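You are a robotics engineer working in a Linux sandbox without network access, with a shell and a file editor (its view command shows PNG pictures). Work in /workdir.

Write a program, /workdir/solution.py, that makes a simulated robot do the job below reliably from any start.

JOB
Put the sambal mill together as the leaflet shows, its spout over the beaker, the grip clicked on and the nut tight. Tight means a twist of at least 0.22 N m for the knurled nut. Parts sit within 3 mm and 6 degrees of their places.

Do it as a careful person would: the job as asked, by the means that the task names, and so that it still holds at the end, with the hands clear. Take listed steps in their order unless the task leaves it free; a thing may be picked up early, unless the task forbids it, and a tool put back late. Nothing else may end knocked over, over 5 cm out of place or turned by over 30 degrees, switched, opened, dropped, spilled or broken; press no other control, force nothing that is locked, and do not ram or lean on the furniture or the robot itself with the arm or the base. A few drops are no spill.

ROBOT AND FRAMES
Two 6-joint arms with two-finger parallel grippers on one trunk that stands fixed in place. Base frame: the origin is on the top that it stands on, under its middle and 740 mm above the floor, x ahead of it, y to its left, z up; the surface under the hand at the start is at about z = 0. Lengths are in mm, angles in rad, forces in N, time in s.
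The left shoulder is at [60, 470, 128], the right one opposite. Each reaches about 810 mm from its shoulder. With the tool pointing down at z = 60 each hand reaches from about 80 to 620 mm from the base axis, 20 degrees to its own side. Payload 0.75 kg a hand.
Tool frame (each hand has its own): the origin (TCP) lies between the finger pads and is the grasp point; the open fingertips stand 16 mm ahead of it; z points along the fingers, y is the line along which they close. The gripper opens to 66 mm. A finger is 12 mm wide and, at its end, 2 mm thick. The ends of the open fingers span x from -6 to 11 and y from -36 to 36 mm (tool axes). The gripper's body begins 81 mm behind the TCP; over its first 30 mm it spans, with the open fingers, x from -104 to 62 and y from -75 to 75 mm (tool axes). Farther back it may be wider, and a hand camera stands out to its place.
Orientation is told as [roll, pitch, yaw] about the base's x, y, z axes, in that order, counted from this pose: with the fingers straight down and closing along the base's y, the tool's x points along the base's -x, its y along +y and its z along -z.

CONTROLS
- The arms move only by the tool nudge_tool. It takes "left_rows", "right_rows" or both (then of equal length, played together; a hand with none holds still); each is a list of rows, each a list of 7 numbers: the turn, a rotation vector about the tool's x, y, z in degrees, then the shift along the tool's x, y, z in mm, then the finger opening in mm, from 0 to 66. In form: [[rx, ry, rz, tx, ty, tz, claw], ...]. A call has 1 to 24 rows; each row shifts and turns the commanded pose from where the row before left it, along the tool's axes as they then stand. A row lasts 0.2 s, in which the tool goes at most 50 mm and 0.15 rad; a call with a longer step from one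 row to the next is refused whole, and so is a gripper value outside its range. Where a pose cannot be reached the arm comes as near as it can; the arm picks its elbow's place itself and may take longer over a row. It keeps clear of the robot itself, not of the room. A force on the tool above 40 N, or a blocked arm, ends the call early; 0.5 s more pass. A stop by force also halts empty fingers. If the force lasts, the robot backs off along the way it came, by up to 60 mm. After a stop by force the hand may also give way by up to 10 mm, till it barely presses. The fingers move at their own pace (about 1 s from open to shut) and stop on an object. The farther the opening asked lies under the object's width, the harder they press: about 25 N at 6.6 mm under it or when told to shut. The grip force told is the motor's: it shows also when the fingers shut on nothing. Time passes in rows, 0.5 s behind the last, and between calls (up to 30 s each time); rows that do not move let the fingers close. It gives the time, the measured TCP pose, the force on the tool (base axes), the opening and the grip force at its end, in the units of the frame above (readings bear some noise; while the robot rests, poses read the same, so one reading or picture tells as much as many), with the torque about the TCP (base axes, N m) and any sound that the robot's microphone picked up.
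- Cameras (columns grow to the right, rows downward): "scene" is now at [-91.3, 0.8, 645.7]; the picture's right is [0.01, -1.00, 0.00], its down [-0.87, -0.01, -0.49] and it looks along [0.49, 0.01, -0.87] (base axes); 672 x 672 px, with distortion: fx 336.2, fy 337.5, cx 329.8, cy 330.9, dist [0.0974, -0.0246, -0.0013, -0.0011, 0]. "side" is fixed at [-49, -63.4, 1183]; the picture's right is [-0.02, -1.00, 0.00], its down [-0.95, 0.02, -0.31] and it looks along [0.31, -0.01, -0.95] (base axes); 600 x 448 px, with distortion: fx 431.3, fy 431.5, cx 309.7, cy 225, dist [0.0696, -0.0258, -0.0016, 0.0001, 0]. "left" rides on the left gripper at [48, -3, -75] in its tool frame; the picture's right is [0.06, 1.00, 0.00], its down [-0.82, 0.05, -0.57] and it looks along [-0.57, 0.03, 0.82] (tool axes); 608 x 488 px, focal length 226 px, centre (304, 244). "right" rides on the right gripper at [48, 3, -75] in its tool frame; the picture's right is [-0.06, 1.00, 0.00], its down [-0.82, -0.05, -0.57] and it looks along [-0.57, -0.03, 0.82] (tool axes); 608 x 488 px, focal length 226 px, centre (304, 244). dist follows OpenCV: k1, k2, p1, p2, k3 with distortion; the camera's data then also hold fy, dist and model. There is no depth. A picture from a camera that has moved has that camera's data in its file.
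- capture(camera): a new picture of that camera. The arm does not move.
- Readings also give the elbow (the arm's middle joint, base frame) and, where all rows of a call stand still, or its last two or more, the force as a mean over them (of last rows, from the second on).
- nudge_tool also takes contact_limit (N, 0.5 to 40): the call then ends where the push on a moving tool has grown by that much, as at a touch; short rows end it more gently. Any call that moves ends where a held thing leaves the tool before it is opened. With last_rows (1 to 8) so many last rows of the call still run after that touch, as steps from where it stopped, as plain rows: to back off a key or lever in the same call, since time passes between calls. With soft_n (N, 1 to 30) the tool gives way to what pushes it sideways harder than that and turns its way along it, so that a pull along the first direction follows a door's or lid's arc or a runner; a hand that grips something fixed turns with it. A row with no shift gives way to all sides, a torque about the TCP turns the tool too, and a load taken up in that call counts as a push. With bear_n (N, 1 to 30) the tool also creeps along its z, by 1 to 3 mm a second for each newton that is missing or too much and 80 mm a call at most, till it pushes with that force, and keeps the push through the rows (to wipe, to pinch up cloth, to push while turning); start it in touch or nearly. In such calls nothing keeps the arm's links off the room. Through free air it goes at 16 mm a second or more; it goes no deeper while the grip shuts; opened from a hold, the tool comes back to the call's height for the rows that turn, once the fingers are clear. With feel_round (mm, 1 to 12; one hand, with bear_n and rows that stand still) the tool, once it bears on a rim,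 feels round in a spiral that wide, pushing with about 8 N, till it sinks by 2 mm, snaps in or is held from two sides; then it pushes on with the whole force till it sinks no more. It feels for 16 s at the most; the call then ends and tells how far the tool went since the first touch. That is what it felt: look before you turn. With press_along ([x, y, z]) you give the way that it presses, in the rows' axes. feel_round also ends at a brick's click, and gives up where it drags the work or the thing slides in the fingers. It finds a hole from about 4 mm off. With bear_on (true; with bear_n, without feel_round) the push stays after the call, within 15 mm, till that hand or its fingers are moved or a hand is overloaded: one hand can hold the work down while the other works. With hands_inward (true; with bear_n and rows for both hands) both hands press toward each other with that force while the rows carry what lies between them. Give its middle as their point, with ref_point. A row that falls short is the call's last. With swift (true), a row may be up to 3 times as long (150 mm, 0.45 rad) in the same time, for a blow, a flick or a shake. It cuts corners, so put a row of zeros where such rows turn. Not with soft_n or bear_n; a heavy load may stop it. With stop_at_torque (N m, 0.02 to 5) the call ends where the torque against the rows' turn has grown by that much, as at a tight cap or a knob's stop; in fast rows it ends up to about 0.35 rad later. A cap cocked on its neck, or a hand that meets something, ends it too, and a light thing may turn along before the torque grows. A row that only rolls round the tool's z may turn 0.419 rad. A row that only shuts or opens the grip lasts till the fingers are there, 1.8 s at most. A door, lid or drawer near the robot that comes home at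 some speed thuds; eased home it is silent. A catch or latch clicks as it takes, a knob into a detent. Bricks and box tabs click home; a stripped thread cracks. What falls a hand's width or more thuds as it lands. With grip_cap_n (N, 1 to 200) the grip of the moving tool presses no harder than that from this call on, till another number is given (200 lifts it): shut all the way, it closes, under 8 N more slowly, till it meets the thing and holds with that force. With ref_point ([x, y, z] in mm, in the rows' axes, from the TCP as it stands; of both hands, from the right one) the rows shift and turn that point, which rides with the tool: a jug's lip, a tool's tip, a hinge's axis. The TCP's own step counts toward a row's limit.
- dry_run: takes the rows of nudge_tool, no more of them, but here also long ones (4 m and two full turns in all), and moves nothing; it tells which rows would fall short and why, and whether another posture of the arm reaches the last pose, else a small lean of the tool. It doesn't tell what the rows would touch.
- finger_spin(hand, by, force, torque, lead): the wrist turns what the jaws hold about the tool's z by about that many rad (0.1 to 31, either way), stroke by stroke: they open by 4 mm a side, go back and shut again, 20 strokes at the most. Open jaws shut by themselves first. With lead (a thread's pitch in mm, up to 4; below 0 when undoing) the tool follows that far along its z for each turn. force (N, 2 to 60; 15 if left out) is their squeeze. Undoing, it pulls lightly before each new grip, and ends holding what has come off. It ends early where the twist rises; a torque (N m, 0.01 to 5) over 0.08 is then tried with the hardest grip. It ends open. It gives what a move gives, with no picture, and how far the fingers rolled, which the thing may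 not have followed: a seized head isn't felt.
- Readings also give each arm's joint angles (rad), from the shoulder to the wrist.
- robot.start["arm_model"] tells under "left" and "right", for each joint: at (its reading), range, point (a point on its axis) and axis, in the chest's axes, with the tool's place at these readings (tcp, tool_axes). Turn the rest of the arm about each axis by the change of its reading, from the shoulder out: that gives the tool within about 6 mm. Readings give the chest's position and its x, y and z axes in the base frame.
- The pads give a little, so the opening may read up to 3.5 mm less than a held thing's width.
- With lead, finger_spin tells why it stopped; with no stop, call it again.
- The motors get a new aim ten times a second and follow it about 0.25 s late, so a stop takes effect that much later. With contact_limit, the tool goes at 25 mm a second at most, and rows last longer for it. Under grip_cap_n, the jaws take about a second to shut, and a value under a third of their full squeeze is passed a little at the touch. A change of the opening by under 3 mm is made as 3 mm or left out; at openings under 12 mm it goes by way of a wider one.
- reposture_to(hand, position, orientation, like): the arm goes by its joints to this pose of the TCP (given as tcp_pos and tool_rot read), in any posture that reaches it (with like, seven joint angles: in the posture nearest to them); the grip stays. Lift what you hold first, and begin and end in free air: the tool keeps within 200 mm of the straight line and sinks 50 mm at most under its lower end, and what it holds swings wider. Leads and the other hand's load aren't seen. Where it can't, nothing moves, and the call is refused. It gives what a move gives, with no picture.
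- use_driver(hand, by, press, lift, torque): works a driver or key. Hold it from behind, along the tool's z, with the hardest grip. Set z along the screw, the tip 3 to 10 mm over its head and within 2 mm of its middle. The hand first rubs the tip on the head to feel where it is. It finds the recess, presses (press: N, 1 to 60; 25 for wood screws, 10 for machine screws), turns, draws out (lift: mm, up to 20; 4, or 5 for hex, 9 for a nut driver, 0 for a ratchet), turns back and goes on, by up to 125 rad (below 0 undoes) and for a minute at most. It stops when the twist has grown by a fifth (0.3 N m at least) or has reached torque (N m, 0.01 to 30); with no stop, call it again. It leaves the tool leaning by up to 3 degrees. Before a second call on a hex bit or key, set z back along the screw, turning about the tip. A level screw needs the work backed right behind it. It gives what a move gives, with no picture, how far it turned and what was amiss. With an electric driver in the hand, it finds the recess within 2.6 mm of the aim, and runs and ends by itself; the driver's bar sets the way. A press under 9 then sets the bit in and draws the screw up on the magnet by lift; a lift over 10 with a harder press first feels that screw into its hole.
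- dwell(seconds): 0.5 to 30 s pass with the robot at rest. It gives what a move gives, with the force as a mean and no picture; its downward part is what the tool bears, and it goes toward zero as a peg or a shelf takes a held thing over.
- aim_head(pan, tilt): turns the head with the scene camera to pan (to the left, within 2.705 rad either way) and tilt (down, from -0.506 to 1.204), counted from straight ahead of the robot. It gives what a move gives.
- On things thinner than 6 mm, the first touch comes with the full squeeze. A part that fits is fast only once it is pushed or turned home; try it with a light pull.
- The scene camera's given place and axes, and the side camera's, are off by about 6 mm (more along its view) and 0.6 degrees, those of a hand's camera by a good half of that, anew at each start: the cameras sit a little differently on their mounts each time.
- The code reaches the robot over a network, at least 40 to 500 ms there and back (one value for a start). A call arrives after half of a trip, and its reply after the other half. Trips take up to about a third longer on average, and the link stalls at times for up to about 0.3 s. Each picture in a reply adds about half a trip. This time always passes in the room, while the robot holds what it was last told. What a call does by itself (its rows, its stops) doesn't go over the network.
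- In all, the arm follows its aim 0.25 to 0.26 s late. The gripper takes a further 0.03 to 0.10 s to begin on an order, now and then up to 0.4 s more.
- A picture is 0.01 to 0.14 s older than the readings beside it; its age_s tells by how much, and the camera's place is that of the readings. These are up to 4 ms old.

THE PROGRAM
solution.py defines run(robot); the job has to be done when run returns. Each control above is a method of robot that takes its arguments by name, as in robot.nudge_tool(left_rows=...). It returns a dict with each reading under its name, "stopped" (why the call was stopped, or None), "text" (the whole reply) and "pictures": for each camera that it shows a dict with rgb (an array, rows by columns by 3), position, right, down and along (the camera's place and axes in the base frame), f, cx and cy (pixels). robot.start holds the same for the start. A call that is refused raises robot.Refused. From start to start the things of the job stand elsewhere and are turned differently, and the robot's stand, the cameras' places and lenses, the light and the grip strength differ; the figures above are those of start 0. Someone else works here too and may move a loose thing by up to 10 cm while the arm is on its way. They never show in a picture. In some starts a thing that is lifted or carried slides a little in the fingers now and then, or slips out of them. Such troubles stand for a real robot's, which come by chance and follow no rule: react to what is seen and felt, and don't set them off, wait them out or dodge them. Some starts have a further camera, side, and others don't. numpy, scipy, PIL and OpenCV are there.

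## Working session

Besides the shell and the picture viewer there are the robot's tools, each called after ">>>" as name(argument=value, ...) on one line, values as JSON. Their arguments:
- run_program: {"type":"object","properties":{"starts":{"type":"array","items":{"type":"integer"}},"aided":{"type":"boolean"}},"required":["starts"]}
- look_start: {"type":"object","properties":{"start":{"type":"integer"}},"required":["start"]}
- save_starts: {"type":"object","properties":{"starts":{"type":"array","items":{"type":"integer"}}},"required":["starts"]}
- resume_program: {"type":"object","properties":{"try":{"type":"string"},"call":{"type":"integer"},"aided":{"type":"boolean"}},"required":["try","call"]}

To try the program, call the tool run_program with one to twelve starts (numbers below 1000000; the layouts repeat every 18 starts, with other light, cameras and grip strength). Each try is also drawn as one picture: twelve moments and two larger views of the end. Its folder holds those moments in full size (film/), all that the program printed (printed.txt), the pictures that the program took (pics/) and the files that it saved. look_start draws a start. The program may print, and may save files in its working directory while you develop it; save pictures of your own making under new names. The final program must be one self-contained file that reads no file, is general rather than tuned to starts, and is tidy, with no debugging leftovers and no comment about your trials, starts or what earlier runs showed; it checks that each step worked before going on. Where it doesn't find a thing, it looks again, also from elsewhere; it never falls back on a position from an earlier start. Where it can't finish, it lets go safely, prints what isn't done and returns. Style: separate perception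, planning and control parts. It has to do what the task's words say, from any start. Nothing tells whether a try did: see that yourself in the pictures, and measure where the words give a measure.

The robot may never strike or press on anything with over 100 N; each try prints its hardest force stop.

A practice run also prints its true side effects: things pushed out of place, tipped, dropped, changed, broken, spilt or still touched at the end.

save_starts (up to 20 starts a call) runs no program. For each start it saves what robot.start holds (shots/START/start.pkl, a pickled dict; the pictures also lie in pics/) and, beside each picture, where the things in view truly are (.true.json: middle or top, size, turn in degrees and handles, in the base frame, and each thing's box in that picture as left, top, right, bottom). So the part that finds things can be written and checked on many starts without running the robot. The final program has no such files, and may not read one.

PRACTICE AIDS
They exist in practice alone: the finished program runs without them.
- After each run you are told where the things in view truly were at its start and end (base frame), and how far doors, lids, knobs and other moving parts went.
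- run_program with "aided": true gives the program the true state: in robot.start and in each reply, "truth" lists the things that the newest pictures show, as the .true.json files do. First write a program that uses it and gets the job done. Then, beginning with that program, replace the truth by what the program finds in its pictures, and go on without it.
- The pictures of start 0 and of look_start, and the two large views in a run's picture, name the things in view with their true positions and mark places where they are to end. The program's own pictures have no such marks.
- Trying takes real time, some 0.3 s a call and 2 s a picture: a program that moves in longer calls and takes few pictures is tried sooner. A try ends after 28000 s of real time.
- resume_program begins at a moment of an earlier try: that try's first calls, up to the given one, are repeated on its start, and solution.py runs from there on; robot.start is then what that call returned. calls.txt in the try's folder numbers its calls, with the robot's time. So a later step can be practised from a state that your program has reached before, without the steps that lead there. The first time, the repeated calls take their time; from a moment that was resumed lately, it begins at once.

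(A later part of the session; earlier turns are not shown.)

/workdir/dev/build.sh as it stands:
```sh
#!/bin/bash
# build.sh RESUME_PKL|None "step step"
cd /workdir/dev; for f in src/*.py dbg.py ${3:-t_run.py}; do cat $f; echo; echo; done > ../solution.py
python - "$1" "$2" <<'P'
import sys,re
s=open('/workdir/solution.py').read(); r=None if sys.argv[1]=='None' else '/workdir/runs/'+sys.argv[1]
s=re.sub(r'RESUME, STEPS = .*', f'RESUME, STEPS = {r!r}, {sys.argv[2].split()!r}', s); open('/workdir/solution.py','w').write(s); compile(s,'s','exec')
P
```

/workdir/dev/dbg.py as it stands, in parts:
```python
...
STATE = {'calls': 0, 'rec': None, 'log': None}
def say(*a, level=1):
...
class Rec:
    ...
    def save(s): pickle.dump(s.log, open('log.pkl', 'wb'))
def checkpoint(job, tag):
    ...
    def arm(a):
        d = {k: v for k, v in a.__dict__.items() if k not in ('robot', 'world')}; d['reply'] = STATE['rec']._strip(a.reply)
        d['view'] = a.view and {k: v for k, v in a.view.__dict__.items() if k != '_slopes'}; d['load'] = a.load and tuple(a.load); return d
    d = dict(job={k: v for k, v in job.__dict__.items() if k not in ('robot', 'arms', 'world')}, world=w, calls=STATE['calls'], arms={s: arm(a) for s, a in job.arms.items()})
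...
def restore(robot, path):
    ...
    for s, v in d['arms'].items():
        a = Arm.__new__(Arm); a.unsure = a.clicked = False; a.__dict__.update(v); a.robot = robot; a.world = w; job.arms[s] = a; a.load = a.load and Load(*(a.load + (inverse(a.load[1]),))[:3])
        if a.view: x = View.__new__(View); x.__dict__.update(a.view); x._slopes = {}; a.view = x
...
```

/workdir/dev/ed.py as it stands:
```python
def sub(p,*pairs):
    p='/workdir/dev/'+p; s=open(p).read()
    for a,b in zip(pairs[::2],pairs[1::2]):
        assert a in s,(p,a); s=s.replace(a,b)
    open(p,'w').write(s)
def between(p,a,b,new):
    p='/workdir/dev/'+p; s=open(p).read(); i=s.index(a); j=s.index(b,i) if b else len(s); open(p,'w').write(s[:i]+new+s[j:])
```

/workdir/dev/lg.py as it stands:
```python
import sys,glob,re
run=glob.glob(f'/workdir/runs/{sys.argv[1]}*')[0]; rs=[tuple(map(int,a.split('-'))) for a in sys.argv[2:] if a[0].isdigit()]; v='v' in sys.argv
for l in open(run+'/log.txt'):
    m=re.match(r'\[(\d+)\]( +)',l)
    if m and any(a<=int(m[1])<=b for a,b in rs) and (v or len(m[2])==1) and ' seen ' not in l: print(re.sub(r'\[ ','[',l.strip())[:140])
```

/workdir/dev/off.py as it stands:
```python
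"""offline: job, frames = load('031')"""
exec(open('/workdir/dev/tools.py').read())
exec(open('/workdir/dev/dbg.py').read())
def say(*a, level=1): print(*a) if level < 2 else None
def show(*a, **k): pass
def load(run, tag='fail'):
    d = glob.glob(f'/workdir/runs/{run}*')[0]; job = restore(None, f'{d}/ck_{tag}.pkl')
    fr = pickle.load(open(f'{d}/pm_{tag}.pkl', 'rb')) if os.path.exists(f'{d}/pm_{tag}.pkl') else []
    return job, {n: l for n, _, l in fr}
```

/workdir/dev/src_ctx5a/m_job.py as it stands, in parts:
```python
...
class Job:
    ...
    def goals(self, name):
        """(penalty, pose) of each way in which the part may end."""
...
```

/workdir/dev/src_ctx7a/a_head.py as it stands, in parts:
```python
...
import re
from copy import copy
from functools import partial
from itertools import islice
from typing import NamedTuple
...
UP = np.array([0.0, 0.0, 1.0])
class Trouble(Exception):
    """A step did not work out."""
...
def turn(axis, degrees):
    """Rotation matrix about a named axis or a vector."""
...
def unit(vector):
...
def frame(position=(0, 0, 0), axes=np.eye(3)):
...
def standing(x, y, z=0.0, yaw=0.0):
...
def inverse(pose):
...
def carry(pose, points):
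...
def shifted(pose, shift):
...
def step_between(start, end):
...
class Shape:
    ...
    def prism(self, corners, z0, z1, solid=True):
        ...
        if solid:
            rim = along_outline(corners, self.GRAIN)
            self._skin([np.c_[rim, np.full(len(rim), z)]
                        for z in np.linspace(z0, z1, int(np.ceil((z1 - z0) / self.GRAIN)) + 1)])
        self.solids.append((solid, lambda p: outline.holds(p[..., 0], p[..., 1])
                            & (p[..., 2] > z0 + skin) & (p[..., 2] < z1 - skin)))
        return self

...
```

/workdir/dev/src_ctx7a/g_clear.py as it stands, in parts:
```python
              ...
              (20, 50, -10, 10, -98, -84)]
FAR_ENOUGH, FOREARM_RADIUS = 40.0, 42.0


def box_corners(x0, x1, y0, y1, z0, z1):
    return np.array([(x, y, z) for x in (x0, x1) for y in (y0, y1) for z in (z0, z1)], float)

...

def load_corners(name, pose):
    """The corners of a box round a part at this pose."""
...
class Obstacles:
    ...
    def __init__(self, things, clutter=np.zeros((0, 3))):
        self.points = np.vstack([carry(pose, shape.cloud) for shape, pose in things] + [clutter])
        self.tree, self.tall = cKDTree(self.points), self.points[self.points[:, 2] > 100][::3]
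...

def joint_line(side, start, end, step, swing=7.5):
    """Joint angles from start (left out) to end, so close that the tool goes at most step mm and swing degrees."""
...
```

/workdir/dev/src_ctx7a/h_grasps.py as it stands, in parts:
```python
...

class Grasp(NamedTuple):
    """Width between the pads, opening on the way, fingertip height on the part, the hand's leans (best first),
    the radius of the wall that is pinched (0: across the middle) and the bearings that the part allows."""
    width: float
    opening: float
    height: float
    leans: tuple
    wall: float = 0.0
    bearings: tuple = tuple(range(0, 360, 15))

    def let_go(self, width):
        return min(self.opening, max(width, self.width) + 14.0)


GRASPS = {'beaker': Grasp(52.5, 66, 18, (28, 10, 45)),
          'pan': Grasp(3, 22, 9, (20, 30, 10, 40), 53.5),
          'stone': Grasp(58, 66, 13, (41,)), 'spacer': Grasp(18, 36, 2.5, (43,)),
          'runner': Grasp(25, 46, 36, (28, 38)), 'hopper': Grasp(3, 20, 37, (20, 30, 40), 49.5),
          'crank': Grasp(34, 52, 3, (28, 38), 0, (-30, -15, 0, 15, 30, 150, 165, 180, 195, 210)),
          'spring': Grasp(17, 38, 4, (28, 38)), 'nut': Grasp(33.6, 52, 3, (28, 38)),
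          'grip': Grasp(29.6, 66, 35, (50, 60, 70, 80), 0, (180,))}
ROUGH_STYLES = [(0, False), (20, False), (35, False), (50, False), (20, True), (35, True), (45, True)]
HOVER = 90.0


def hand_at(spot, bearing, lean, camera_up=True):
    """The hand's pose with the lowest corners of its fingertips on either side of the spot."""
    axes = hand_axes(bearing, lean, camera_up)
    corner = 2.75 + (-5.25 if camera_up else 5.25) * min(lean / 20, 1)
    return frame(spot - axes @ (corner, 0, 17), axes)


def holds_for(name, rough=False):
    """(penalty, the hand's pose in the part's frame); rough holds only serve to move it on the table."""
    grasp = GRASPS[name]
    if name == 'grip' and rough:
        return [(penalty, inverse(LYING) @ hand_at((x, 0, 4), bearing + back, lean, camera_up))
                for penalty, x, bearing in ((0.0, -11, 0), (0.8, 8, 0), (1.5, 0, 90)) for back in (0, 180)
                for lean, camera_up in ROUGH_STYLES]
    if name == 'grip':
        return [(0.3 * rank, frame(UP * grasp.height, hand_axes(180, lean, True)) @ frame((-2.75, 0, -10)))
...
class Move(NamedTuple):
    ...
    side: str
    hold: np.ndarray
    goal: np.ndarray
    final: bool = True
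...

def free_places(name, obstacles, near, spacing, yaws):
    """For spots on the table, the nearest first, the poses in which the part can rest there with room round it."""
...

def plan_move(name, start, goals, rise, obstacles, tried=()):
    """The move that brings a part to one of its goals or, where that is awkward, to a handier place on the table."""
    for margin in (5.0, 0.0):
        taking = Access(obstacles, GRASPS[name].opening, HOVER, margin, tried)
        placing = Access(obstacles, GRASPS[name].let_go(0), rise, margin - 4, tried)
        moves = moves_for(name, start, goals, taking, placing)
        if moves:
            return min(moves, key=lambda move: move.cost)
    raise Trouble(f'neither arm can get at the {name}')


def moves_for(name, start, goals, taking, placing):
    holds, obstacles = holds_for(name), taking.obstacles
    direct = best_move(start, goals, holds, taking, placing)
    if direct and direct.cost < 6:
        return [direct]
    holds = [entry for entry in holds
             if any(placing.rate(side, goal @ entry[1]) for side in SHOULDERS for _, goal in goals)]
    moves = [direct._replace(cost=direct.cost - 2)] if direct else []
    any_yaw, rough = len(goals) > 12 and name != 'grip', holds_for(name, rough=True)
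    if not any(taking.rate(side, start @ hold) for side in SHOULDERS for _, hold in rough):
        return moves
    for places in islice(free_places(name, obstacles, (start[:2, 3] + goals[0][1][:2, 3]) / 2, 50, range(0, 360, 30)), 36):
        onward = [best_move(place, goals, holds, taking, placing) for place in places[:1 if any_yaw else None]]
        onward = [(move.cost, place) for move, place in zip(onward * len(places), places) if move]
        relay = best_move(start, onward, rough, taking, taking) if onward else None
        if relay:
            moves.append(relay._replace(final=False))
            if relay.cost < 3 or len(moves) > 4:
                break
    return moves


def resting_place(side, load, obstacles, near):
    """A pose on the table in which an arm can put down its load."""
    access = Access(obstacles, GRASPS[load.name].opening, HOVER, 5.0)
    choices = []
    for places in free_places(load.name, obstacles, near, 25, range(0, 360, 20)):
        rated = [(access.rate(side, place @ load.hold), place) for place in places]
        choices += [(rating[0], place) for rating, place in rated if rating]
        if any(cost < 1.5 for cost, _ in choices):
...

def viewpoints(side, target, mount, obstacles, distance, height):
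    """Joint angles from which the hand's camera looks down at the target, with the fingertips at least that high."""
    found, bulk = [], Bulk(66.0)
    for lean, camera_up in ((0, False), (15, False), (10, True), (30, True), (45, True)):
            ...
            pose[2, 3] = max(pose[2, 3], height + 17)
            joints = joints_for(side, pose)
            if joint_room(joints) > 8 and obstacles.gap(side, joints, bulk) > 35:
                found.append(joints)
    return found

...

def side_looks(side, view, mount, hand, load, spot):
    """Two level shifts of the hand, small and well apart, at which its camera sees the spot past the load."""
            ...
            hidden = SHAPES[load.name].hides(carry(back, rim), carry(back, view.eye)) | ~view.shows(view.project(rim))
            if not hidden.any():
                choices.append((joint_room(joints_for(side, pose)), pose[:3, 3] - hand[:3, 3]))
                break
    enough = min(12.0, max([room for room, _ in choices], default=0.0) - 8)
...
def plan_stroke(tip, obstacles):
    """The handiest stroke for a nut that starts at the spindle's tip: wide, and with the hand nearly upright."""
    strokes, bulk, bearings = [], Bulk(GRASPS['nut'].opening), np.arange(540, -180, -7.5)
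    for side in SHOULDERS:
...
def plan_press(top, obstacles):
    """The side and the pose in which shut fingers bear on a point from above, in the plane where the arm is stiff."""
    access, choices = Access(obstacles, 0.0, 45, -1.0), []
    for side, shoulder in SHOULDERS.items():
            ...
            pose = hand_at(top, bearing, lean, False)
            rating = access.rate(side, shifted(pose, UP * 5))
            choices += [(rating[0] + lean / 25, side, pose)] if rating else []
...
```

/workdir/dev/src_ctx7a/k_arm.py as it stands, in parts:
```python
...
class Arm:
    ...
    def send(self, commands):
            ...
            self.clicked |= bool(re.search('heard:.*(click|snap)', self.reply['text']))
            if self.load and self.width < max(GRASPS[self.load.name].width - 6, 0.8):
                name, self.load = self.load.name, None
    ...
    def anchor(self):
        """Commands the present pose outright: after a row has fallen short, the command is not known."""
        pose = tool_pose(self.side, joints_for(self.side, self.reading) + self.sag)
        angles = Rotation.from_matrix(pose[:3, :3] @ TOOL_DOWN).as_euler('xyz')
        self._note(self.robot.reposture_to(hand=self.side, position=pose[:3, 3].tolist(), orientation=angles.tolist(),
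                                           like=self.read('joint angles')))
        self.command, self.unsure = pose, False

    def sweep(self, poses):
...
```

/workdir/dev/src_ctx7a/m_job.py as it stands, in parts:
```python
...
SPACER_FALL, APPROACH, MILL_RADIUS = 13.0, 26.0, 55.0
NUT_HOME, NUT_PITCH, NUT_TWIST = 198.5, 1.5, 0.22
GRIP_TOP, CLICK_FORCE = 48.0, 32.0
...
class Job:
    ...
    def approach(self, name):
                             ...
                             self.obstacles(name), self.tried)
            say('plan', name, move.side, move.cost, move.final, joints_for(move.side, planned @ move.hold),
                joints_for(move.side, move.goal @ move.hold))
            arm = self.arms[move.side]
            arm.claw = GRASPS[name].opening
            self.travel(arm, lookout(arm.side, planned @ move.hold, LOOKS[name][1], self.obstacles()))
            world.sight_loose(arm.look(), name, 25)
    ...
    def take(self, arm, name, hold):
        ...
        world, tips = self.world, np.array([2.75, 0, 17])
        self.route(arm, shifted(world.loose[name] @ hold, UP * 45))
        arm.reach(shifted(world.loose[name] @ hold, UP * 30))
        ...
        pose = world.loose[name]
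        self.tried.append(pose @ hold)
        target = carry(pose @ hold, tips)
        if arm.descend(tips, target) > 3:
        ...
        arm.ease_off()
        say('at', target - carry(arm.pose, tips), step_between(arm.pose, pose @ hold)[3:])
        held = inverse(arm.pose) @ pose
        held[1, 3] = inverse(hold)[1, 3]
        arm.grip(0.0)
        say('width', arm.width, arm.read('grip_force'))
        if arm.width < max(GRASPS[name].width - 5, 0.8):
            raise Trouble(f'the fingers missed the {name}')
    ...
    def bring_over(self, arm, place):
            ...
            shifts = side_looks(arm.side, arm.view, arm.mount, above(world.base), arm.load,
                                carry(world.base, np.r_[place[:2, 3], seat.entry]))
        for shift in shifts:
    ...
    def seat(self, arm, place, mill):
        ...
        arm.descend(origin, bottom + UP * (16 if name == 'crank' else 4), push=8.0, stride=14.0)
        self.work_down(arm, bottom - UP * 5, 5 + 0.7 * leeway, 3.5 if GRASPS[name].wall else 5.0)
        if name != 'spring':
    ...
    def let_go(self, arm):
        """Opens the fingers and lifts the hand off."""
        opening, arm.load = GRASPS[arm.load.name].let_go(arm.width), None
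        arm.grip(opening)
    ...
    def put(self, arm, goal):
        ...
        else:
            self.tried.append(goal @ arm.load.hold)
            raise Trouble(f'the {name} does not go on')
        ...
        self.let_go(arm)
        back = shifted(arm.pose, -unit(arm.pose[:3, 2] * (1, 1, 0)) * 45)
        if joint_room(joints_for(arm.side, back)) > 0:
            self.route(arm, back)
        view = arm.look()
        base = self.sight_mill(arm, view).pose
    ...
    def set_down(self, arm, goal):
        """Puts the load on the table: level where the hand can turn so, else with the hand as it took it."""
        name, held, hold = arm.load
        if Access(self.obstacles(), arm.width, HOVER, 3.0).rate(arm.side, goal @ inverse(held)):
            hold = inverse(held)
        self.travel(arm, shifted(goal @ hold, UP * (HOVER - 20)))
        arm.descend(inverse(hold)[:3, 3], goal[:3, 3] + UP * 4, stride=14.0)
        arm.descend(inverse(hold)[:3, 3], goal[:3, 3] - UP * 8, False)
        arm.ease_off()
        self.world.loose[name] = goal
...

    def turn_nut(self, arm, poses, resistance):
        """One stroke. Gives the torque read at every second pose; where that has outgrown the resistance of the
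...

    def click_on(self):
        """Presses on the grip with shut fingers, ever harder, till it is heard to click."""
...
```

```bash
cd /workdir/dev; python - <<'P'
from ed import *
sub('src/a_head.py',
"""                        for z in np.linspace(z0, z1, int(np.ceil((z1 - z0) / self.GRAIN)) + 1)])
""",
"""                        for z in np.linspace(z0, z1, int(np.ceil((z1 - z0) / self.GRAIN)) + 1)]
                       + [np.c_[lid, np.full(len(lid), z1)]])
""",
"""            rim = along_outline(corners, self.GRAIN)
""",
"""            rim = along_outline(corners, self.GRAIN)
            lid = np.stack(np.meshgrid(*map(partial(np.arange, step=self.GRAIN), rim.min(0), rim.max(0))), -1)
            lid = lid[outline.holds(lid[..., 0], lid[..., 1])]
""",
"from functools import partial","from functools import lru_cache, partial")
sub('src/g_clear.py',
"FAR_ENOUGH, FOREARM_RADIUS = 40.0, 42.0\n",
"""FAR_ENOUGH, FOREARM_RADIUS = 40.0, 42.0
# The robot keeps its hands out of this room round the foot of each arm.
KEEP_OUT = [(Shape().lathe([(0, 0), (114, 0), (114, 86), (76, 92), (74, 160), (0, 160)]), standing(*shoulder[:2]))
            for shoulder in SHOULDERS.values()]
""",
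"for shape, pose in things] + [clutter])","for shape, pose in things + KEEP_OUT] + [clutter])",
"""def load_corners(""",'''@lru_cache
def empty_hand(opening):
    return Bulk(opening)


def load_corners(''',
'''def joint_line(''','''def is_free(side, pose, opening, obstacles, margin):
    """Whether the arm reaches the pose and keeps that margin there."""
    joints = joints_for(side, pose)
    return joint_room(joints) > 0 and obstacles.gap(side, joints, empty_hand(round(opening))) > margin


def joint_line(''')
between('src/h_grasps.py','class Grasp(NamedTuple)','def free_places','''class Grasp(NamedTuple):
    """Width between the pads, opening on the way, fingertip height on the part, the hand's leans (best first),
    the radius of the wall that is pinched (0: across the middle), the bearings that the part allows, how far along
    the part's x it is taken and what speaks against it."""
    width: float
    opening: float
    height: float
    leans: tuple
    wall: float = 0.0
    bearings: tuple = tuple(range(0, 360, 15))
    along: float = 0.0
    penalty: float = 0.0


class Hold(NamedTuple):
    """The hand's pose in a part's frame, with the width, opening and penalty of that grasp."""
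    pose: np.ndarray
    width: float
    opening: float
    penalty: float

    @property
    def let_go(self):
        return min(self.opening, self.width + 14.0)

    def narrowed(self):
        return self._replace(opening=min(self.opening, self.width + 11.0))


# Grasps without leans only serve to move a part on the table.
NUT_WIDTH = 33.6
GRASPS = {'beaker': [Grasp(52.5, 66, 18, (28, 10, 45)), Grasp(2, 18, 34, (20, 30, 40), 26.7, penalty=2.5)],
          'pan': [Grasp(3, 22, 9, (20, 30, 10, 40), 53.5)],
          'stone': [Grasp(58, 66, 13, (41,))], 'spacer': [Grasp(18, 36, 2.5, (43,))],
          'runner': [Grasp(25, 46, 36, (28, 38)), Grasp(25, 46, 56, (), penalty=0.7)],
          'hopper': [Grasp(3, 20, 37, (20, 30, 40), 49.5)],
          'crank': [Grasp(34, 52, 3, (28, 38), 0, (-30, -15, 0, 15, 30, 150, 165, 180, 195, 210)),
                    Grasp(16, 34, 3, (), 0, (0, 180), 34, 0.5)],
          'spring': [Grasp(17, 38, 4, (28, 38))], 'nut': [Grasp(NUT_WIDTH, 52, 3, (28, 38))],
          'grip': [Grasp(29.6, 50, 4, (), 0, (0, 180), -11), Grasp(23, 44, 4, (), 0, (0, 180), 12, 0.8),
                   Grasp(48, 66, 4, (), 0, (90, 270), 0, 1.5)]}
ROUGH_STYLES = [(0, False), (20, False), (35, False), (50, False), (20, True), (35, True), (45, True)]
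HOVER = 90.0


def hand_at(spot, bearing, lean, camera_up=True):
    """The hand's pose with the lowest corners of its fingertips on either side of the spot."""
    axes = hand_axes(bearing, lean, camera_up)
    corner = 2.75 + (-5.25 if camera_up else 5.25) * min(lean / 20, 1)
    return frame(spot - axes @ (corner, 0, 17), axes)


def holds_for(name, rough=False):
    """The holds with which a part can be fitted or, if rough, moved on the table."""
    if name == 'grip' and not rough:
        return [Hold(frame(UP * 35, hand_axes(180, lean, True)) @ frame((-2.75, 0, -10)), 29.6, 50, 0.3 * rank)
                for rank, lean in enumerate((50, 60, 70, 80))]
    holds = []
    for grasp in GRASPS[name]:
        styles = ROUGH_STYLES if rough else [(lean, True) for lean in grasp.leans]
        for (rank, (lean, camera_up)), bearing, wall in product(enumerate(styles), grasp.bearings,
                                                                {grasp.wall, -grasp.wall}):
            spot = turn('z', bearing) @ (0, wall, grasp.height) + (grasp.along, 0, 0)
            poor_view = 0.3 * rank + abs(wrap(bearing, 180)) / 30 * (name == 'crank')
            if name != 'pan' or spot[0] > -0.6 * grasp.wall:
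                holds.append(Hold(inverse(at_rest(name)) @ hand_at(spot, bearing, lean, camera_up), grasp.width,
                                  grasp.opening, grasp.penalty + poor_view * (not rough)))
    return holds


class Move(NamedTuple):
    """An arm takes a part with this hold and brings it to the goal pose: its final one, or one on the table."""
    cost: float
    side: str
    hold: Hold
    goal: np.ndarray
    final: bool = True


class Access:
    """Rates how well an arm can go straight down to a hand pose from a given height above it. Poses like those
    that have been tried in vain cost more."""

    def __init__(self, obstacles, rise, least_gap, tried=()):
        self.obstacles, self.least_gap, self.known = obstacles, least_gap, {}
        self.lifts, self.tried = np.linspace(0, rise, 2 + int(rise / 45)), tried

    def rate(self, side, pose, opening):
        """(cost, joint angles at the top), or None."""
        key = side, opening, (pose[:3] * (20, 20, 20, 0.5)).round().astype(int).tobytes()
        if key not in self.known:
            self.known[key] = self._rate(side, pose, empty_hand(opening))
        return self.known[key]

    def _rate(self, side, pose, bulk):
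        way = [joints_for(side, shifted(pose, UP * lift)) for lift in self.lifts]
        room, gap = min(map(joint_room, way)), FAR_ENOUGH
        if room < 0 or np.abs(np.diff(way, axis=0)).max() > 30:
            return None
        for joints in way:
            gap = min(gap, self.obstacles.gap(side, joints, bulk, tips_too=False))
            if gap < self.least_gap:
                return None
        repeats = sum(np.linalg.norm(step_between(pose, other) / (25, 25, 25, 16, 16, 16)) < 1 for other in self.tried)
        tightness = 0.7 * max(self.least_gap, 2) * np.exp(-(gap - self.least_gap) / 5)
        return 2.5 * np.exp(-room / 12) + tightness + 1.2 * repeats, way[-1]


def best_move(start, goals, holds, taking, placing):
    """The cheapest move from the start pose to one of the (penalty, goal pose), or None."""
    moves = []
    for side, hold in product(SHOULDERS, holds):
        if joint_room(joints_for(side, start @ hold.pose)) < 0:
            continue
        ends = [(extra, goal, placing.rate(side, goal @ hold.pose, hold.let_go)) for extra, goal in goals]
        ends = [end for end in ends if end[2]]
        begin = taking.rate(side, start @ hold.pose, hold.opening) if ends else None
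        moves += [Move(hold.penalty + extra + begin[0] + cost + np.abs(joints - begin[1]).max() / 300, side, hold, goal)
                  for extra, goal, (cost, joints) in (ends if begin else ())]
    return min(moves, key=lambda move: move.cost, default=None)


''')
between('src/h_grasps.py','def plan_move','def viewpoints','''def plan_move(name, start, goals, rise, obstacles, tried=()):
    """The move that brings a part to one of its goals or, where that is awkward, to a handier place on the table."""
    holds, rough = holds_for(name), holds_for(name, rough=True)
    for margin in (5.0, 1.0, -2.0):
        moves = moves_for(name, start, goals, holds, rough, Access(obstacles, HOVER, margin, tried),
                          Access(obstacles, rise, margin - 3, tried))
        if moves:
            return min(moves, key=lambda move: move.cost)
        holds, rough = [hold.narrowed() for hold in holds], [hold.narrowed() for hold in rough]
    raise Trouble(f'neither arm can get at the {name}')


def moves_for(name, start, goals, holds, rough, taking, placing):
    """The direct move, if there is one, and where that is not handy some that take the part elsewhere first."""
    direct = best_move(start, goals, holds, taking, placing)
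    if direct and direct.cost < 6:
        return [direct]
    moves = [direct._replace(cost=direct.cost - 2)] if direct else []
    holds = [hold for hold in holds
             if any(placing.rate(side, goal @ hold.pose, hold.let_go) for side in SHOULDERS for _, goal in goals)]
    rough = [hold for hold in rough if any(taking.rate(side, start @ hold.pose, hold.opening) for side in SHOULDERS)]
    any_yaw, halfway = len(goals) > 12 and name != 'grip', (start[:2, 3] + goals[0][1][:2, 3]) / 2
    for places in islice(free_places(name, taking.obstacles, halfway, 50, range(0, 360, 30)), 36 * bool(rough)):
        onward = [best_move(place, goals, holds, taking, placing) for place in places[:1 if any_yaw else None]]
        onward = [(move.cost, place) for move, place in zip(onward * len(places), places) if move]
        relay = best_move(start, onward, rough, taking, taking) if onward else None
        if relay:
            moves.append(relay._replace(final=False))
            if relay.cost < 3 or len(moves) > 4:
                break
    return moves


def resting_place(side, load, obstacles, near):
    """A pose on the table in which an arm can put down its load."""
    access, choices = Access(obstacles, HOVER, 5.0), []
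    for places in free_places(load.name, obstacles, near, 25, range(0, 360, 20)):
        rated = [(access.rate(side, place @ load.hold.pose, load.hold.let_go), place) for place in places]
        choices += [(rating[0], place) for rating, place in rated if rating]
        if any(cost < 1.5 for cost, _ in choices):
            break
    if not choices:
        raise Trouble(f'there is no place to put the {load.name} down')
    return min(choices, key=lambda choice: choice[0])[1]


''')
sub('src/a_head.py','from itertools import islice','from itertools import islice, product')
sub('src/h_grasps.py',
"found, bulk = [], Bulk(66.0)","found, bulk = [], empty_hand(66)",
"""        joints = joints_for(side, pose)
        if joint_room(joints) > 0 and obstacles.gap(side, joints, Bulk(66.0)) > 20:
            return pose
""","""        if is_free(side, pose, 66, obstacles, 20):
            return pose
""",
"def side_looks(side, view, mount, hand, load, spot):","def side_looks(side, view, mount, hand, load, spot, obstacles):",
"""            if not hidden.any():
                choices.append((joint_room(joints_for(side, pose)), pose[:3, 3] - hand[:3, 3]))
""","""            if not hidden.any() and is_free(side, pose, load.hold.width, obstacles, 8):
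                choices.append((joint_room(joints_for(side, pose)), pose[:3, 3] - hand[:3, 3]))
""",
"Bulk(GRASPS['nut'].opening)","empty_hand(NUT_WIDTH + 18)",
"Access(obstacles, 0.0, 45, -1.0)","Access(obstacles, 45, -1.0)",
"access.rate(side, shifted(pose, UP * 5))","access.rate(side, shifted(pose, UP * 5), 0)")
sub('src/k_arm.py',
"    hold: np.ndarray\n","    hold: Hold\n",
"max(GRASPS[self.load.name].width - 6, 0.8)","max(self.load.hold.width - 6, 0.8)",
'''        """Commands the present pose outright: after a row has fallen short, the command is not known."""''',
'''        """Commands the present pose outright: after a row has fallen short, the command is not known exactly.
        Close to the robot's body this is refused, and is put off."""''',
"""        self._note(self.robot.reposture_to(hand=self.side, position=pose[:3, 3].tolist(), orientation=angles.tolist(),
                                           like=self.read('joint angles')))
        self.command, self.unsure = pose, False
""","""        with suppress(self.robot.Refused):
            self._note(self.robot.reposture_to(hand=self.side, position=pose[:3, 3].tolist(),
                                               orientation=angles.tolist(), like=self.read('joint angles')))
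            self.command, self.unsure = pose, False
""")
sub('src/a_head.py','from copy import copy','from contextlib import suppress\nfrom copy import copy')
sub('src/m_job.py',
"joints_for(move.side, planned @ move.hold),\n                joints_for(move.side, move.goal @ move.hold))","joints_for(move.side, planned @ move.hold.pose),\n                joints_for(move.side, move.goal @ move.hold.pose), move.hold[1:])",
"arm.claw = GRASPS[name].opening","arm.claw = move.hold.opening",
"lookout(arm.side, planned @ move.hold, ","lookout(arm.side, planned @ move.hold.pose, ",
"world.loose[name] @ hold, UP","world.loose[name] @ hold.pose, UP",
"self.tried.append(pose @ hold)","self.tried.append(pose @ hold.pose)",
"carry(pose @ hold, tips)","carry(pose @ hold.pose, tips)",
"step_between(arm.pose, pose @ hold)","step_between(arm.pose, pose @ hold.pose)",
"inverse(hold)[1, 3]","inverse(hold.pose)[1, 3]",
"        if arm.width < max(GRASPS[name].width - 5, 0.8):","        if not max(hold.width - 5, 0.8) < arm.width < hold.width + 6:",
"carry(world.base, np.r_[place[:2, 3], seat.entry]))","carry(world.base, np.r_[place[:2, 3], seat.entry]), self.obstacles())",
"3.5 if GRASPS[name].wall else 5.0)","3.5 if arm.load.hold.width < 5 else 5.0)",
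"opening, arm.load = GRASPS[arm.load.name].let_go(arm.width), None","opening, arm.load = arm.load.hold.let_go, None",
"self.tried.append(goal @ arm.load.hold)","self.tried.append(goal @ arm.load.hold.pose)",
"""        back = shifted(arm.pose, -unit(arm.pose[:3, 2] * (1, 1, 0)) * 45)
        if joint_room(joints_for(arm.side, back)) > 0:
            self.route(arm, back)
""","""        for step in (45, 25):
            back = shifted(arm.pose, -unit(arm.pose[:3, 2] * (1, 1, 0)) * step)
            if is_free(arm.side, back, arm.claw, self.obstacles(), 14):
                self.route(arm, back)
                break
""",
"""        name, held, hold = arm.load
        if Access(self.obstacles(), arm.width, HOVER, 3.0).rate(arm.side, goal @ inverse(held)):
            hold = inverse(held)
        self.travel(arm, shifted(goal @ hold, UP * (HOVER - 20)))
        arm.descend(inverse(hold)[:3, 3], goal[:3, 3] + UP * 4, stride=14.0)
        arm.descend(inverse(hold)[:3, 3], goal[:3, 3] - UP * 8, False)
""","""        name, held, hold = arm.load
        if not Access(self.obstacles(), HOVER, 3.0).rate(arm.side, goal @ inverse(held), hold.let_go):
            held = inverse(hold.pose)
        self.travel(arm, shifted(goal @ inverse(held), UP * (HOVER - 20)))
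        arm.descend(held[:3, 3], goal[:3, 3] + UP * 4, stride=14.0)
        arm.descend(held[:3, 3], goal[:3, 3] - UP * 8, False)
""",
"NUT_HOME, NUT_PITCH, NUT_TWIST = 198.5, 1.5, 0.22","NUT_HOME, NUT_PITCH, NUT_TWIST, NUT_DRAG = 198.5, 1.5, 0.22, 0.17")
between('src/m_job.py','    def turn_nut','    def click_on','''    def idle_stroke(self, arm, poses):
        """The torques that the joints' own friction shows at every second pose of a stroke with open fingers."""
        arm.reach(poses[0])
        torques = []
        for last in range(2, len(poses), 2):
            arm.sweep(poses[last - 2:last + 1])
            torques.append(arm.read('torque')[2])
        arm.sweep(poses[::-1])
        return torques

    def turn_nut(self, arm, poses, idle):
        """One stroke; gives the twist at every second pose. Slipping fingers stray from the nut, which ends it."""
        arm.reach(poses[0])
        arm.grip(0.0)
        if abs(arm.width - NUT_WIDTH) > 4:
            raise Trouble('the fingers missed the nut')
        offset, twists = step_between(arm.pose, poses[0]), []
        for last, friction in zip(range(2, len(poses), 2), idle):
            ran = arm.sweep(poses[last - 2:last + 1])
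            twists.append(arm.read('torque')[2] - friction)
            stray = np.linalg.norm((step_between(arm.pose, poses[last]) - offset)[:2])
            say('  piece', twists[-1], stray, arm.width, arm.read('contact_force'), level=2)
            hard = np.count_nonzero(np.greater(twists, NUT_DRAG))
            if not ran or hard > 3 or stray > (4.5 if hard else 11):
                break
        arm.grip(NUT_WIDTH + 14)
        if ran and stray < 11:
            arm.sweep(poses[last::-1])
        else:
            arm.rise(25)
            self.route(arm, shifted(poses[0], UP * 25))
        return twists

    def tighten(self):
        """Screws the nut down and turns on till it has withstood more than the twist asked for in several strokes."""
        world = self.world
        stroke = plan_stroke(carry(world.base, UP * SPINDLE_TOP), self.obstacles('nut'))
        arm, height = self.arms[stroke.side], world.fitted['nut'][2, 3]
        poses = stroke.poses(carry(world.base, UP * (height + 40)))
        arm.claw = NUT_WIDTH + 14
        self.travel(arm, poses[len(poses) // 2])
        base = self.sight_mill(arm, arm.look()).pose
        poses = stroke.poses(carry(base, UP * (height + 25)))
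        self.route(arm, poses[0])
        idle, peaks = np.mean([self.idle_stroke(arm, poses) for _ in range(2)], 0), []
        say('idle', idle)
        for _ in range(int(1.5 * (SEATS['nut'].height - NUT_HOME) / NUT_PITCH * 360 / (15 * len(idle))) + 14):
            twists = self.turn_nut(arm, stroke.poses(carry(base, UP * height)), idle)
            say('stroke', height, np.array(twists))
            height = max(height - NUT_PITCH * 15 / 360 * np.count_nonzero(np.less(twists, NUT_TWIST)), NUT_HOME)
            world.fitted['nut'] = frame(UP * height)
            peaks = peaks + [max(twists)] if twists[-1] > NUT_DRAG or len(twists) < len(idle) else []
            if np.count_nonzero(np.greater(peaks, NUT_TWIST + 0.07)) > 4 or len(peaks) > 11:
                break
        self.lift_clear(arm)
        say('TWIST', np.array(peaks), level=0)
        if np.count_nonzero(np.greater(peaks, NUT_TWIST + 0.02)) < 2:
            raise Trouble('the nut does not get tight')
        if height > NUT_HOME + 2.5:
            raise Trouble('the nut has jammed above its place')

''')
sub('dbg.py',"a.load = a.load and Load(*(a.load + (inverse(a.load[1]),))[:3])","a.load = a.load and Load(*a.load[:2], Hold(*a.load[2]))",
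"d['load'] = a.load and tuple(a.load)","d['load'] = a.load and (*a.load[:2], tuple(a.load[2]))")
P
grep -n "GRASPS\[" src/*.py; head -20 tools.py; ./build.sh None ""; time python pl1.py
```

```text
src/h_grasps.py:63:    for grasp in GRASPS[name]:
import json, glob, pickle, sys, os, time
import numpy as np, cv2
from PIL import Image, ImageDraw
np.set_printoptions(suppress=True, precision=2, linewidth=170)
for _f in sorted(glob.glob('/workdir/dev/src/*.py')):
    exec(compile(open(_f).read(), _f, 'exec'))
def loadv(path):
    d = json.load(open(path.replace('.png', '.json'))); d['rgb'] = np.array(Image.open(path).convert('RGB'))
    return View(d)
def overlay(view, items, scale=3, box=None, pad=12, others=(), gamma=0.7, size=None, text=None):
    pix = []
    for k, (shape, pose) in enumerate(items):
        t = Trace(view, shape, pose, [o for j, o in enumerate(items) if j != k] + list(others))
        pix.append(t.place(pose)[1])
    if box is None:
        allp = np.vstack(pix)
        if len(allp) == 0: allp = np.array([[0, 0], view.size])
        lo = np.maximum(allp.min(0)-pad, 0).astype(int); hi = np.minimum(allp.max(0)+pad, view.size).astype(int)
        box = (*lo, *hi)
    if size: scale = size/max(box[2]-box[0], box[3]-box[1])
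0 8s  bea:l0 pan:l3 sto:l2 spa:l1 run:l1 hop:r2 cra:r1 spr:l1 nut:r1 gri:r5> gri:r1 press:r21
1 18s  bea:l1 pan:l3 sto:l2 spa:l1 run:r1 hop:r2 cra:r1 spr:r2 nut:l4> nut:l1 gri:r2> gri:r1 press:l28
2 11s  bea:l0 pan:l2 sto:r4> sto:r2 spa:l1 run:r1 hop:r2 cra:r4> cra:r1 spr:l2 nut:r1 gri:r1 press:r7
3 7s  bea:l0 pan:l3> pan:l2 sto:l2 spa:l1 run:l3> run:l1 hop:r3 cra:r3 spr:l2 nut:l2 gri:r1 press:l28
4 7s  bea:l2 pan:l2 sto:l2 spa:l2 run:r1 hop:r2 cra:r3 spr:l1 nut:r1 gri:r1 press:r7
5 4s  bea:l0 pan:l3 sto:l2 spa:l1 run:r1 hop:r2 cra:r3 spr:l2 nut:r1 gri:r2 press:l7
6 4s  bea:l0 pan:l3 sto:l2 spa:l1 run:r2 hop:r2 cra:r2 spr:l1 nut:r1 gri:r1 press:l14
7 7s  bea:l0 pan:l3 sto:l2 spa:l1 run:r1 hop:r2 cra:r4 spr:l2 nut:r1 gri:r3> gri:r1 press:r7
8 7s  bea:l0 pan:l3 sto:r3 spa:l2 run:r1 hop:r2 cra:r1 spr:l3 nut:r1 gri:r3> gri:r1 press:r21
10 6s  bea:l0 pan:l3 sto:l2 spa:l1 run:r1> run:l1 hop:l2 cra:l2 spr:l2 nut:r3 gri:r2> gri:l1 press:l14
9 9s  bea:l1 pan:l2 sto:r3 spa:l1 run:r1 hop:l2 cra:r1 spr:l1 nut:r1 gri:r3> gri:r1 press:l0
11 4s  bea:l0 pan:l3 sto:l3 spa:l2 run:r1 hop:l3 cra:r2 spr:l2 nut:r1 gri:r2 press:r21
13 4s  bea:l1 pan:l2 sto:l2 spa:l1 run:r1 hop:r2 cra:r1 spr:l2 nut:r1 gri:r1 press:r14
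12 7s  bea:l1 pan:l3 sto:l2 spa:l1 run:r1 hop:r2 cra:r2 spr:l1 nut:r1 gri:r1> gri:r0 press:r7
14 6s  bea:l1 pan:l3 sto:l2 spa:l3 run:l1 hop:r2 cra:r2 spr:l1 nut:r1 gri:r3 press:l0
15 5s  bea:l0 pan:l3 sto:l2 spa:l1 run:l0 hop:l2 cra:l2 spr:l3 nut:l1 gri:r4 press:r21
16 5s  bea:l0 pan:l3 sto:l2 spa:l2 run:r2 hop:r2 cra:r2 spr:l1 nut:r1 gri:r1 press:r14
17 5s  bea:l0 pan:l5 sto:l3 spa:l2 run:r1 hop:l2 cra:r2> cra:r1 spr:l2 nut:r1 gri:r1 press:r21
real	1m3.325s
user	2m4.344s
sys	0m0.389s
```

```bash
cd /workdir/dev; python - <<'P'
from ed import *
between('src/g_clear.py','# The robot keeps its hands','\n\ndef box_corners','''# The robot keeps its hands out of this room round the mast and round the foot of each arm.
KEEP_OUT = [(Shape().lathe([(0, 0), (55, 0), (55, 52), (0, 52)]).prism(regular(4, 74), 46, 116), standing(0, 0)),
            (Shape().prism(regular(4, 50), 0, 450), frame((-10, 0, 105), turn('y', -19))),
            *((Shape().lathe([(0, 0), (114, 0), (114, 86), (76, 92), (74, 160), (0, 160)]), standing(*shoulder[:2]))
              for shoulder in SHOULDERS.values())]
''')
P
cat > pl2.py <<'P'
exec(open('/workdir/dev/off.py').read())
for run, tag, name in (('037_start4','find','beaker'), ('037_start9','find','beaker'), ('037_start9','t752','grip'), ('037_start14','t743','grip')):
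    d = pickle.load(open(glob.glob(f'/workdir/runs/{run}/ck_{tag}.pkl')[0],'rb'))
    job, _ = load(run, tag); w = job.world; seat = SEATS[name]; t0 = time.time()
    if name not in w.loose: w.loose[name] = pickle.load(open(f'/workdir/dev/lay{run.split("start")[1]}.pkl','rb'))[name]
    goals = [(0.0, w.base @ p) for p in job.places(name)]
    m = plan_move(name, w.loose[name], goals, seat.entry + APPROACH + 6 - seat.height, job.obstacles(name))
    print(run, m.side, m.cost, m.final, m.hold[1:], m.goal[:3, 3], time.time() - t0)
    for p, op in ((w.loose[name] @ m.hold.pose, m.hold.opening), (m.goal @ m.hold.pose, m.hold.let_go)):
        j = joints_for(m.side, p); print('   ', p[:3, 3], j, job.obstacles(name).gap(m.side, j, Bulk(op), False))
P
python pl2.py
```

```text
037_start4 left 1.7713194443212157 True (52.5, 63.5, 0.3) [50.06 23.18 10.  ] 2.9641432762145996
    [ 78.   138.69  35.22] [-80.9    6.43 122.18 -12.81  51.41 -85.89] 12.368881225585938
    [52.71 24.74 44.72] [ -86.97   21.33   97.34  -10.57   57.12 -112.07] -0.8382453918457031
037_start9 left 0.9498746961840319 True (52.5, 66, 0.3) [102.75  28.92  10.  ] 0.7364752292633057
    [317.55 435.72  35.22] [ -2.97  -0.09 130.86  -7.12  57.45 -32.71] 40.0
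    [105.41  30.46  44.72] [ -79.86   21.43   97.18  -11.05   58.43 -104.38] 10.647502899169922
037_start9 right 4.034638176311319 False (23, 44, 0.8) [ 133.87 -175.     11.49] 2.0208747386932373
    [ 143.11 -324.57   19.81] [ 44.1    3.18 139.06  14.44  69.09  16.21] 7.8238983154296875
    [ 129.7  -175.     19.36] [ 57.99  16.   120.23  31.74  67.59  39.38] 17.074249267578125
037_start14 right 6.001829816704592 False (48, 66, 1.5) [148.07 -54.33  11.49] 2.248940944671631
    [138.14  48.02  22.22] [ 81.45  39.5   69.8   -0.08  69.66 -85.76] 5.3383636474609375
    [157.62 -76.37  21.  ] [  76.07   19.73  104.58   -0.     55.68 -133.93] 34.855499267578125
```

```bash
cd /workdir/dev; cat > t_b4.py <<'P'
RESUME, STEPS = None, []
def run(robot):
    robot = Rec(robot); STATE['quiet'] = 1
    job = restore(robot, RESUME); w = job.world
    job.locate('beaker'); move = job.approach('beaker'); arm = job.arms[move.side]; job.take(arm, 'beaker', move.hold)
    job.travel(arm, shifted(move.goal @ inverse(arm.load.pose), UP * 65)); arm.reach(shifted(move.goal @ inverse(arm.load.pose), UP * 55))
    view = arm.look(); job.sight_load(arm, view); mill = job.sight_mill(arm, view, None, 'base')
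    checkpoint(job, 'over')
    left = arm.descend(arm.load.pose[:3, 3], carry(mill.pose, (RING_X, 0, 10)), stride=4.0)
    say('left', left, arm.read('contact_force'), (arm.pose @ arm.load.pose)[:3, 3], level=0)
    arm.look(); robot.save()
P
./build.sh 037_start4/ck_find.pkl "" t_b4.py; grep -n "find@" ../runs/037_start4/printed.txt; grep CHECKPOINT ../runs/037_start4/log.txt | head -2
```

```text
8:find@24
[24] CHECKPOINT find 24
[44] CHECKPOINT t44 44
```

>>> resume_program(try="037_start4", call=25, aided=true)

```text
start 4: the program crashed; ended at 86 s after 1 calls; force stops 0; side effects: none; picture: runs/040_start4/film.png
truly, at the start (base frame, mm): steel beaker middle [75.0, 138.0, 23.0], turned -2.0 degrees; spouted catch pan middle [326.0, 154.0, 14.0], turned -92.0 degrees; grooved bed stone middle [36.0, 225.0, 11.0], turned -76.0 degrees; brass spacer middle [36.0, 301.0, 5.0], turned -81.0 degrees; runner stone middle [247.0, -7.0, 40.0], turned 119.0 degrees; mill hopper middle [220.0, -123.0, 23.0], turned 177.0 degrees; crank arm middle [104.0, -107.0, 18.0], turned -120.0 degrees; pressure spring middle [145.0, 237.0, 9.0], turned -82.0 degrees; knurled nut middle [205.0, -408.0, 8.0], turned -39.0 degrees; wooden crank grip middle [-100.0, -205.0, 14.0], turned 77.0 degrees; leaflet middle [411.0, -148.0, 133.0], turned -91.0 degrees; tomato middle [391.0, 450.0, 24.0], turned -90.0 degrees; tomato middle [436.0, 390.0, 25.0], turned -50.0 degrees; tomato middle [386.0, 335.0, 25.0], turned -10.0 degrees; enamel plate middle [411.0, 390.0, 8.0], turned -90.0 degrees
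truly, at the end (base frame, mm): steel beaker middle [75.0, 138.0, 23.0], turned -2.0 degrees; spouted catch pan middle [326.0, 154.0, 14.0], turned -92.0 degrees; grooved bed stone middle [36.0, 225.0, 11.0], turned -76.0 degrees; brass spacer middle [36.0, 301.0, 5.0], turned -81.0 degrees; runner stone middle [247.0, -7.0, 40.0], turned 119.0 degrees; mill hopper middle [220.0, -123.0, 23.0], turned 177.0 degrees; crank arm middle [104.0, -107.0, 18.0], turned -120.0 degrees; pressure spring middle [145.0, 237.0, 9.0], turned -82.0 degrees; knurled nut middle [205.0, -408.0, 8.0], turned -39.0 degrees; wooden crank grip middle [-100.0, -205.0, 14.0], turned 77.0 degrees; tomato middle [391.0, 450.0, 24.0], turned -90.0 degrees; tomato middle [436.0, 390.0, 25.0], turned -50.0 degrees; tomato middle [386.0, 335.0, 25.0], turned -10.0 degrees; enamel plate middle [411.0, 390.0, 8.0], turned -90.0 degrees; leaflet middle [411.0, -148.0, 133.0], turned -91.0 degrees
Traceback (most recent call last):
  File "solution.py", line 2280, in run
    job.locate('beaker'); move = job.approach('beaker'); arm = job.arms[move.side]; job.take(arm, 'beaker', move.hold)
    ~~~~~~~~~~^^^^^^^^^^
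  File "solution.py", line 1803, in locate
    world, view = self.world, self.head_view()
                              ~~~~~~~~~~~~~~^^
  File "solution.py", line 1756, in head_view
    self.park(arm)
    ~~~~~~~~~^^^^^
  File "solution.py", line 1744, in park
    self.route(arm, PARKED[arm.side])
    ~~~~~~~~~~^^^^^^^^^^^^^^^^^^^^^^^
  File "solution.py", line 1740, in route
    arm.go(*find_route(arm.side, arm.joints, joints_for(arm.side, pose), bulk, self.obstacles()))
    ~~~~~~^^^^^^^^^^^^^^^^^^^^^^^^^^^^^^^^^^^^^^^^^^^^^^^^^^^^^^^^^^^^^^^^^^^^^^^^^^^^^^^^^^^^^^^
  File "solution.py", line 1564, in go
    raise Trouble(f'the {self.side} arm was held up')
<run_path>.Trouble: the right arm was held up
```

>>> resume_program(try="037_start4", call=24, aided=true)

```text
start 4: the program ran to its end; ended at 130 s after 29 calls; force stops 0; side effects: mill cup is still touched; picture: runs/041_start4/film.png
truly, at the start (base frame, mm): steel beaker middle [75.0, 138.0, 23.0], turned -2.0 degrees; spouted catch pan middle [326.0, 154.0, 14.0], turned -92.0 degrees; grooved bed stone middle [36.0, 225.0, 11.0], turned -76.0 degrees; brass spacer middle [36.0, 301.0, 5.0], turned -81.0 degrees; runner stone middle [247.0, -7.0, 40.0], turned 119.0 degrees; mill hopper middle [220.0, -123.0, 23.0], turned 177.0 degrees; crank arm middle [104.0, -107.0, 18.0], turned -120.0 degrees; pressure spring middle [145.0, 237.0, 9.0], turned -82.0 degrees; knurled nut middle [205.0, -408.0, 8.0], turned -39.0 degrees; wooden crank grip middle [-100.0, -205.0, 14.0], turned 77.0 degrees; leaflet middle [411.0, -148.0, 133.0], turned -91.0 degrees; tomato middle [391.0, 450.0, 24.0], turned -90.0 degrees; tomato middle [436.0, 390.0, 25.0], turned -50.0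 degrees; tomato middle [386.0, 335.0, 25.0], turned -10.0 degrees; enamel plate middle [411.0, 390.0, 8.0], turned -90.0 degrees
truly, at the end (base frame, mm): steel beaker middle [49.0, 30.0, 73.0], turned -30.0 degrees; spouted catch pan middle [326.0, 154.0, 14.0], turned -92.0 degrees; grooved bed stone middle [36.0, 225.0, 11.0], turned -76.0 degrees; brass spacer middle [36.0, 301.0, 5.0], turned -81.0 degrees; runner stone middle [247.0, -7.0, 40.0], turned 119.0 degrees; mill hopper middle [220.0, -123.0, 23.0], turned 177.0 degrees; crank arm middle [104.0, -107.0, 18.0], turned -120.0 degrees; pressure spring middle [145.0, 237.0, 9.0], turned -82.0 degrees; knurled nut middle [205.0, -408.0, 8.0], turned -39.0 degrees; wooden crank grip middle [-100.0, -205.0, 14.0], turned 77.0 degrees; leaflet middle [411.0, -148.0, 133.0], turned -91.0 degrees; leaflet middle [425.0, -805.0, 133.0], turned -90.0 degrees
[52] left 41.62 [1.5 0.3 2.8] [53.28 20.61 47.55]
```

```bash
cd /workdir/dev; python lg.py 041 40-60 v | cut -c1-160; python - <<'P'
import pickle
L=pickle.load(open('/workdir/runs/041_start4/log.pkl','rb'))
for n,kw,r in L[-9:]:
    print(n, r.get('left_tcp_pos'), r.get('left_contact_force'), [l for l in r['text'].split('\n') if 'short' in l], [t for t in r.get('truth',[]) if 'beaker' in t['name']])
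P
ls ../runs/041_start4/pics | tail -4; cp $(ls ../runs/041_start4/pics/*left.png | tail -1) ../v/a.png
```

```text
[42]   firm/slid 0.46 0.64 3.34 [2.55 0.62 -3.05 0.75 -1.3 -0.64]
[42] held beaker 0.64 966.65 [2.52 -1.26 -5.32 -2.24 0.51 0.06]
[45]   firm/slid 0.78 0.73 1.19 [-1.53 -1.53 0.88 -2.05 2.01 -0.03]
[45] held beaker 0.78 954.20 [-0.11 0.1 1.22 2.24 -2.01 0. ]
[45] mill 0.77 1068.71 tip [3.25 -2.97 -4.27] [0.06 0.13 -0.12]
[45] CHECKPOINT over 45
[46]   down [0.36 0.61 -59.21] 4.00 [0.6 -0.9 2.9]
[47]   down [0.14 0.59 -55.78] 4.00 [0.6 -1.8 2.7]
[48]   down [0.15 -0.06 -52.32] 4.00 [0.8 -2. 2.8]
[49]   down [-0.22 0.6 -49.58] 4.00 [1. -1.5 4.1]
[50]   down [-0.61 -0.37 -44.86] 4.00 [0.3 -1.7 3.3]
[51]   down [-0.42 -0. -41.82] 4.00 [0.4 0. 3.4]
[52] TEXT None |
[52]   down [-0.42 0.01 -41.62] 4.00 [1.5 0.3 2.8]
[52] left 41.62 [1.5 0.3 2.8] [53.28 20.61 47.55]
capture None None [] [{'name': 'steel beaker', 'centre': [48.0, 31.0, 91.0], 'size': [56.0, 56.0, 45.0], 'yaw': -31.0, 'tilt': 2, 'foot_top_z': [67.0, 114.0]}]
nudge_tool [56.4, 25.2, 87.8] [0.6, -0.9, 2.9] [] [{'name': 'steel beaker', 'centre': [48.0, 29.0, 91.0], 'size': [56.0, 56.0, 45.0], 'yaw': -31.0, 'tilt': 2, 'foot_top_z': [67.0, 114.0]}]
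nudge_tool [56.5, 25.5, 84.4] [0.6, -1.8, 2.7] [] [{'name': 'steel beaker', 'centre': [48.0, 29.0, 88.0], 'size': [56.0, 56.0, 45.0], 'yaw': -31.0, 'tilt': 2, 'foot_top_z': [64.0, 111.0]}]
nudge_tool [56.4, 26.3, 81.0] [0.8, -2.0, 2.8] [] [{'name': 'steel beaker', 'centre': [48.0, 30.0, 84.0], 'size': [56.0, 56.0, 45.0], 'yaw': -31.0, 'tilt': 2, 'foot_top_z': [60.0, 108.0]}]
nudge_tool [56.6, 25.8, 78.3] [1.0, -1.5, 4.1] [] [{'name': 'steel beaker', 'centre': [48.0, 29.0, 81.0], 'size': [56.0, 56.0, 45.0], 'yaw': -31.0, 'tilt': 2, 'foot_top_z': [58.0, 105.0]}]
nudge_tool [56.8, 26.9, 73.7] [0.3, -1.7, 3.3] [] [{'name': 'steel beaker', 'centre': [49.0, 30.0, 77.0], 'size': [56.0, 56.0, 45.0], 'yaw': -31.0, 'tilt': 2, 'foot_top_z': [53.0, 100.0]}]
nudge_tool [56.5, 26.5, 70.7] [0.4, 0.0, 3.4] [] [{'name': 'steel beaker', 'centre': [49.0, 30.0, 73.0], 'size': [56.0, 56.0, 45.0], 'yaw': -30.0, 'tilt': 1, 'foot_top_z': [50.0, 97.0]}]
nudge_tool [56.5, 26.5, 70.5] [1.5, 0.3, 2.8] ["left hand out of reach, approached as far as the arm can: row 1 (row 1: the arm would meet the robot's body; short by 4.0 mm and 0.0 rad)"] [{'name': 'steel beaker', 'centre': [49.0, 30.0, 73.0], 'size': [56.0, 56.0, 45.0], 'yaw': -30.0, 'tilt': 1, 'foot_top_z': [50.0, 97.0]}]
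capture None None [] [{'name': 'steel beaker', 'centre': [49.0, 30.0, 73.0], 'size': [56.0, 56.0, 45.0], 'yaw': -30.0, 'tilt': 1, 'foot_top_z': [50.0, 97.0]}]
062_left.json
062_left.png
072_left.json
072_left.png
```

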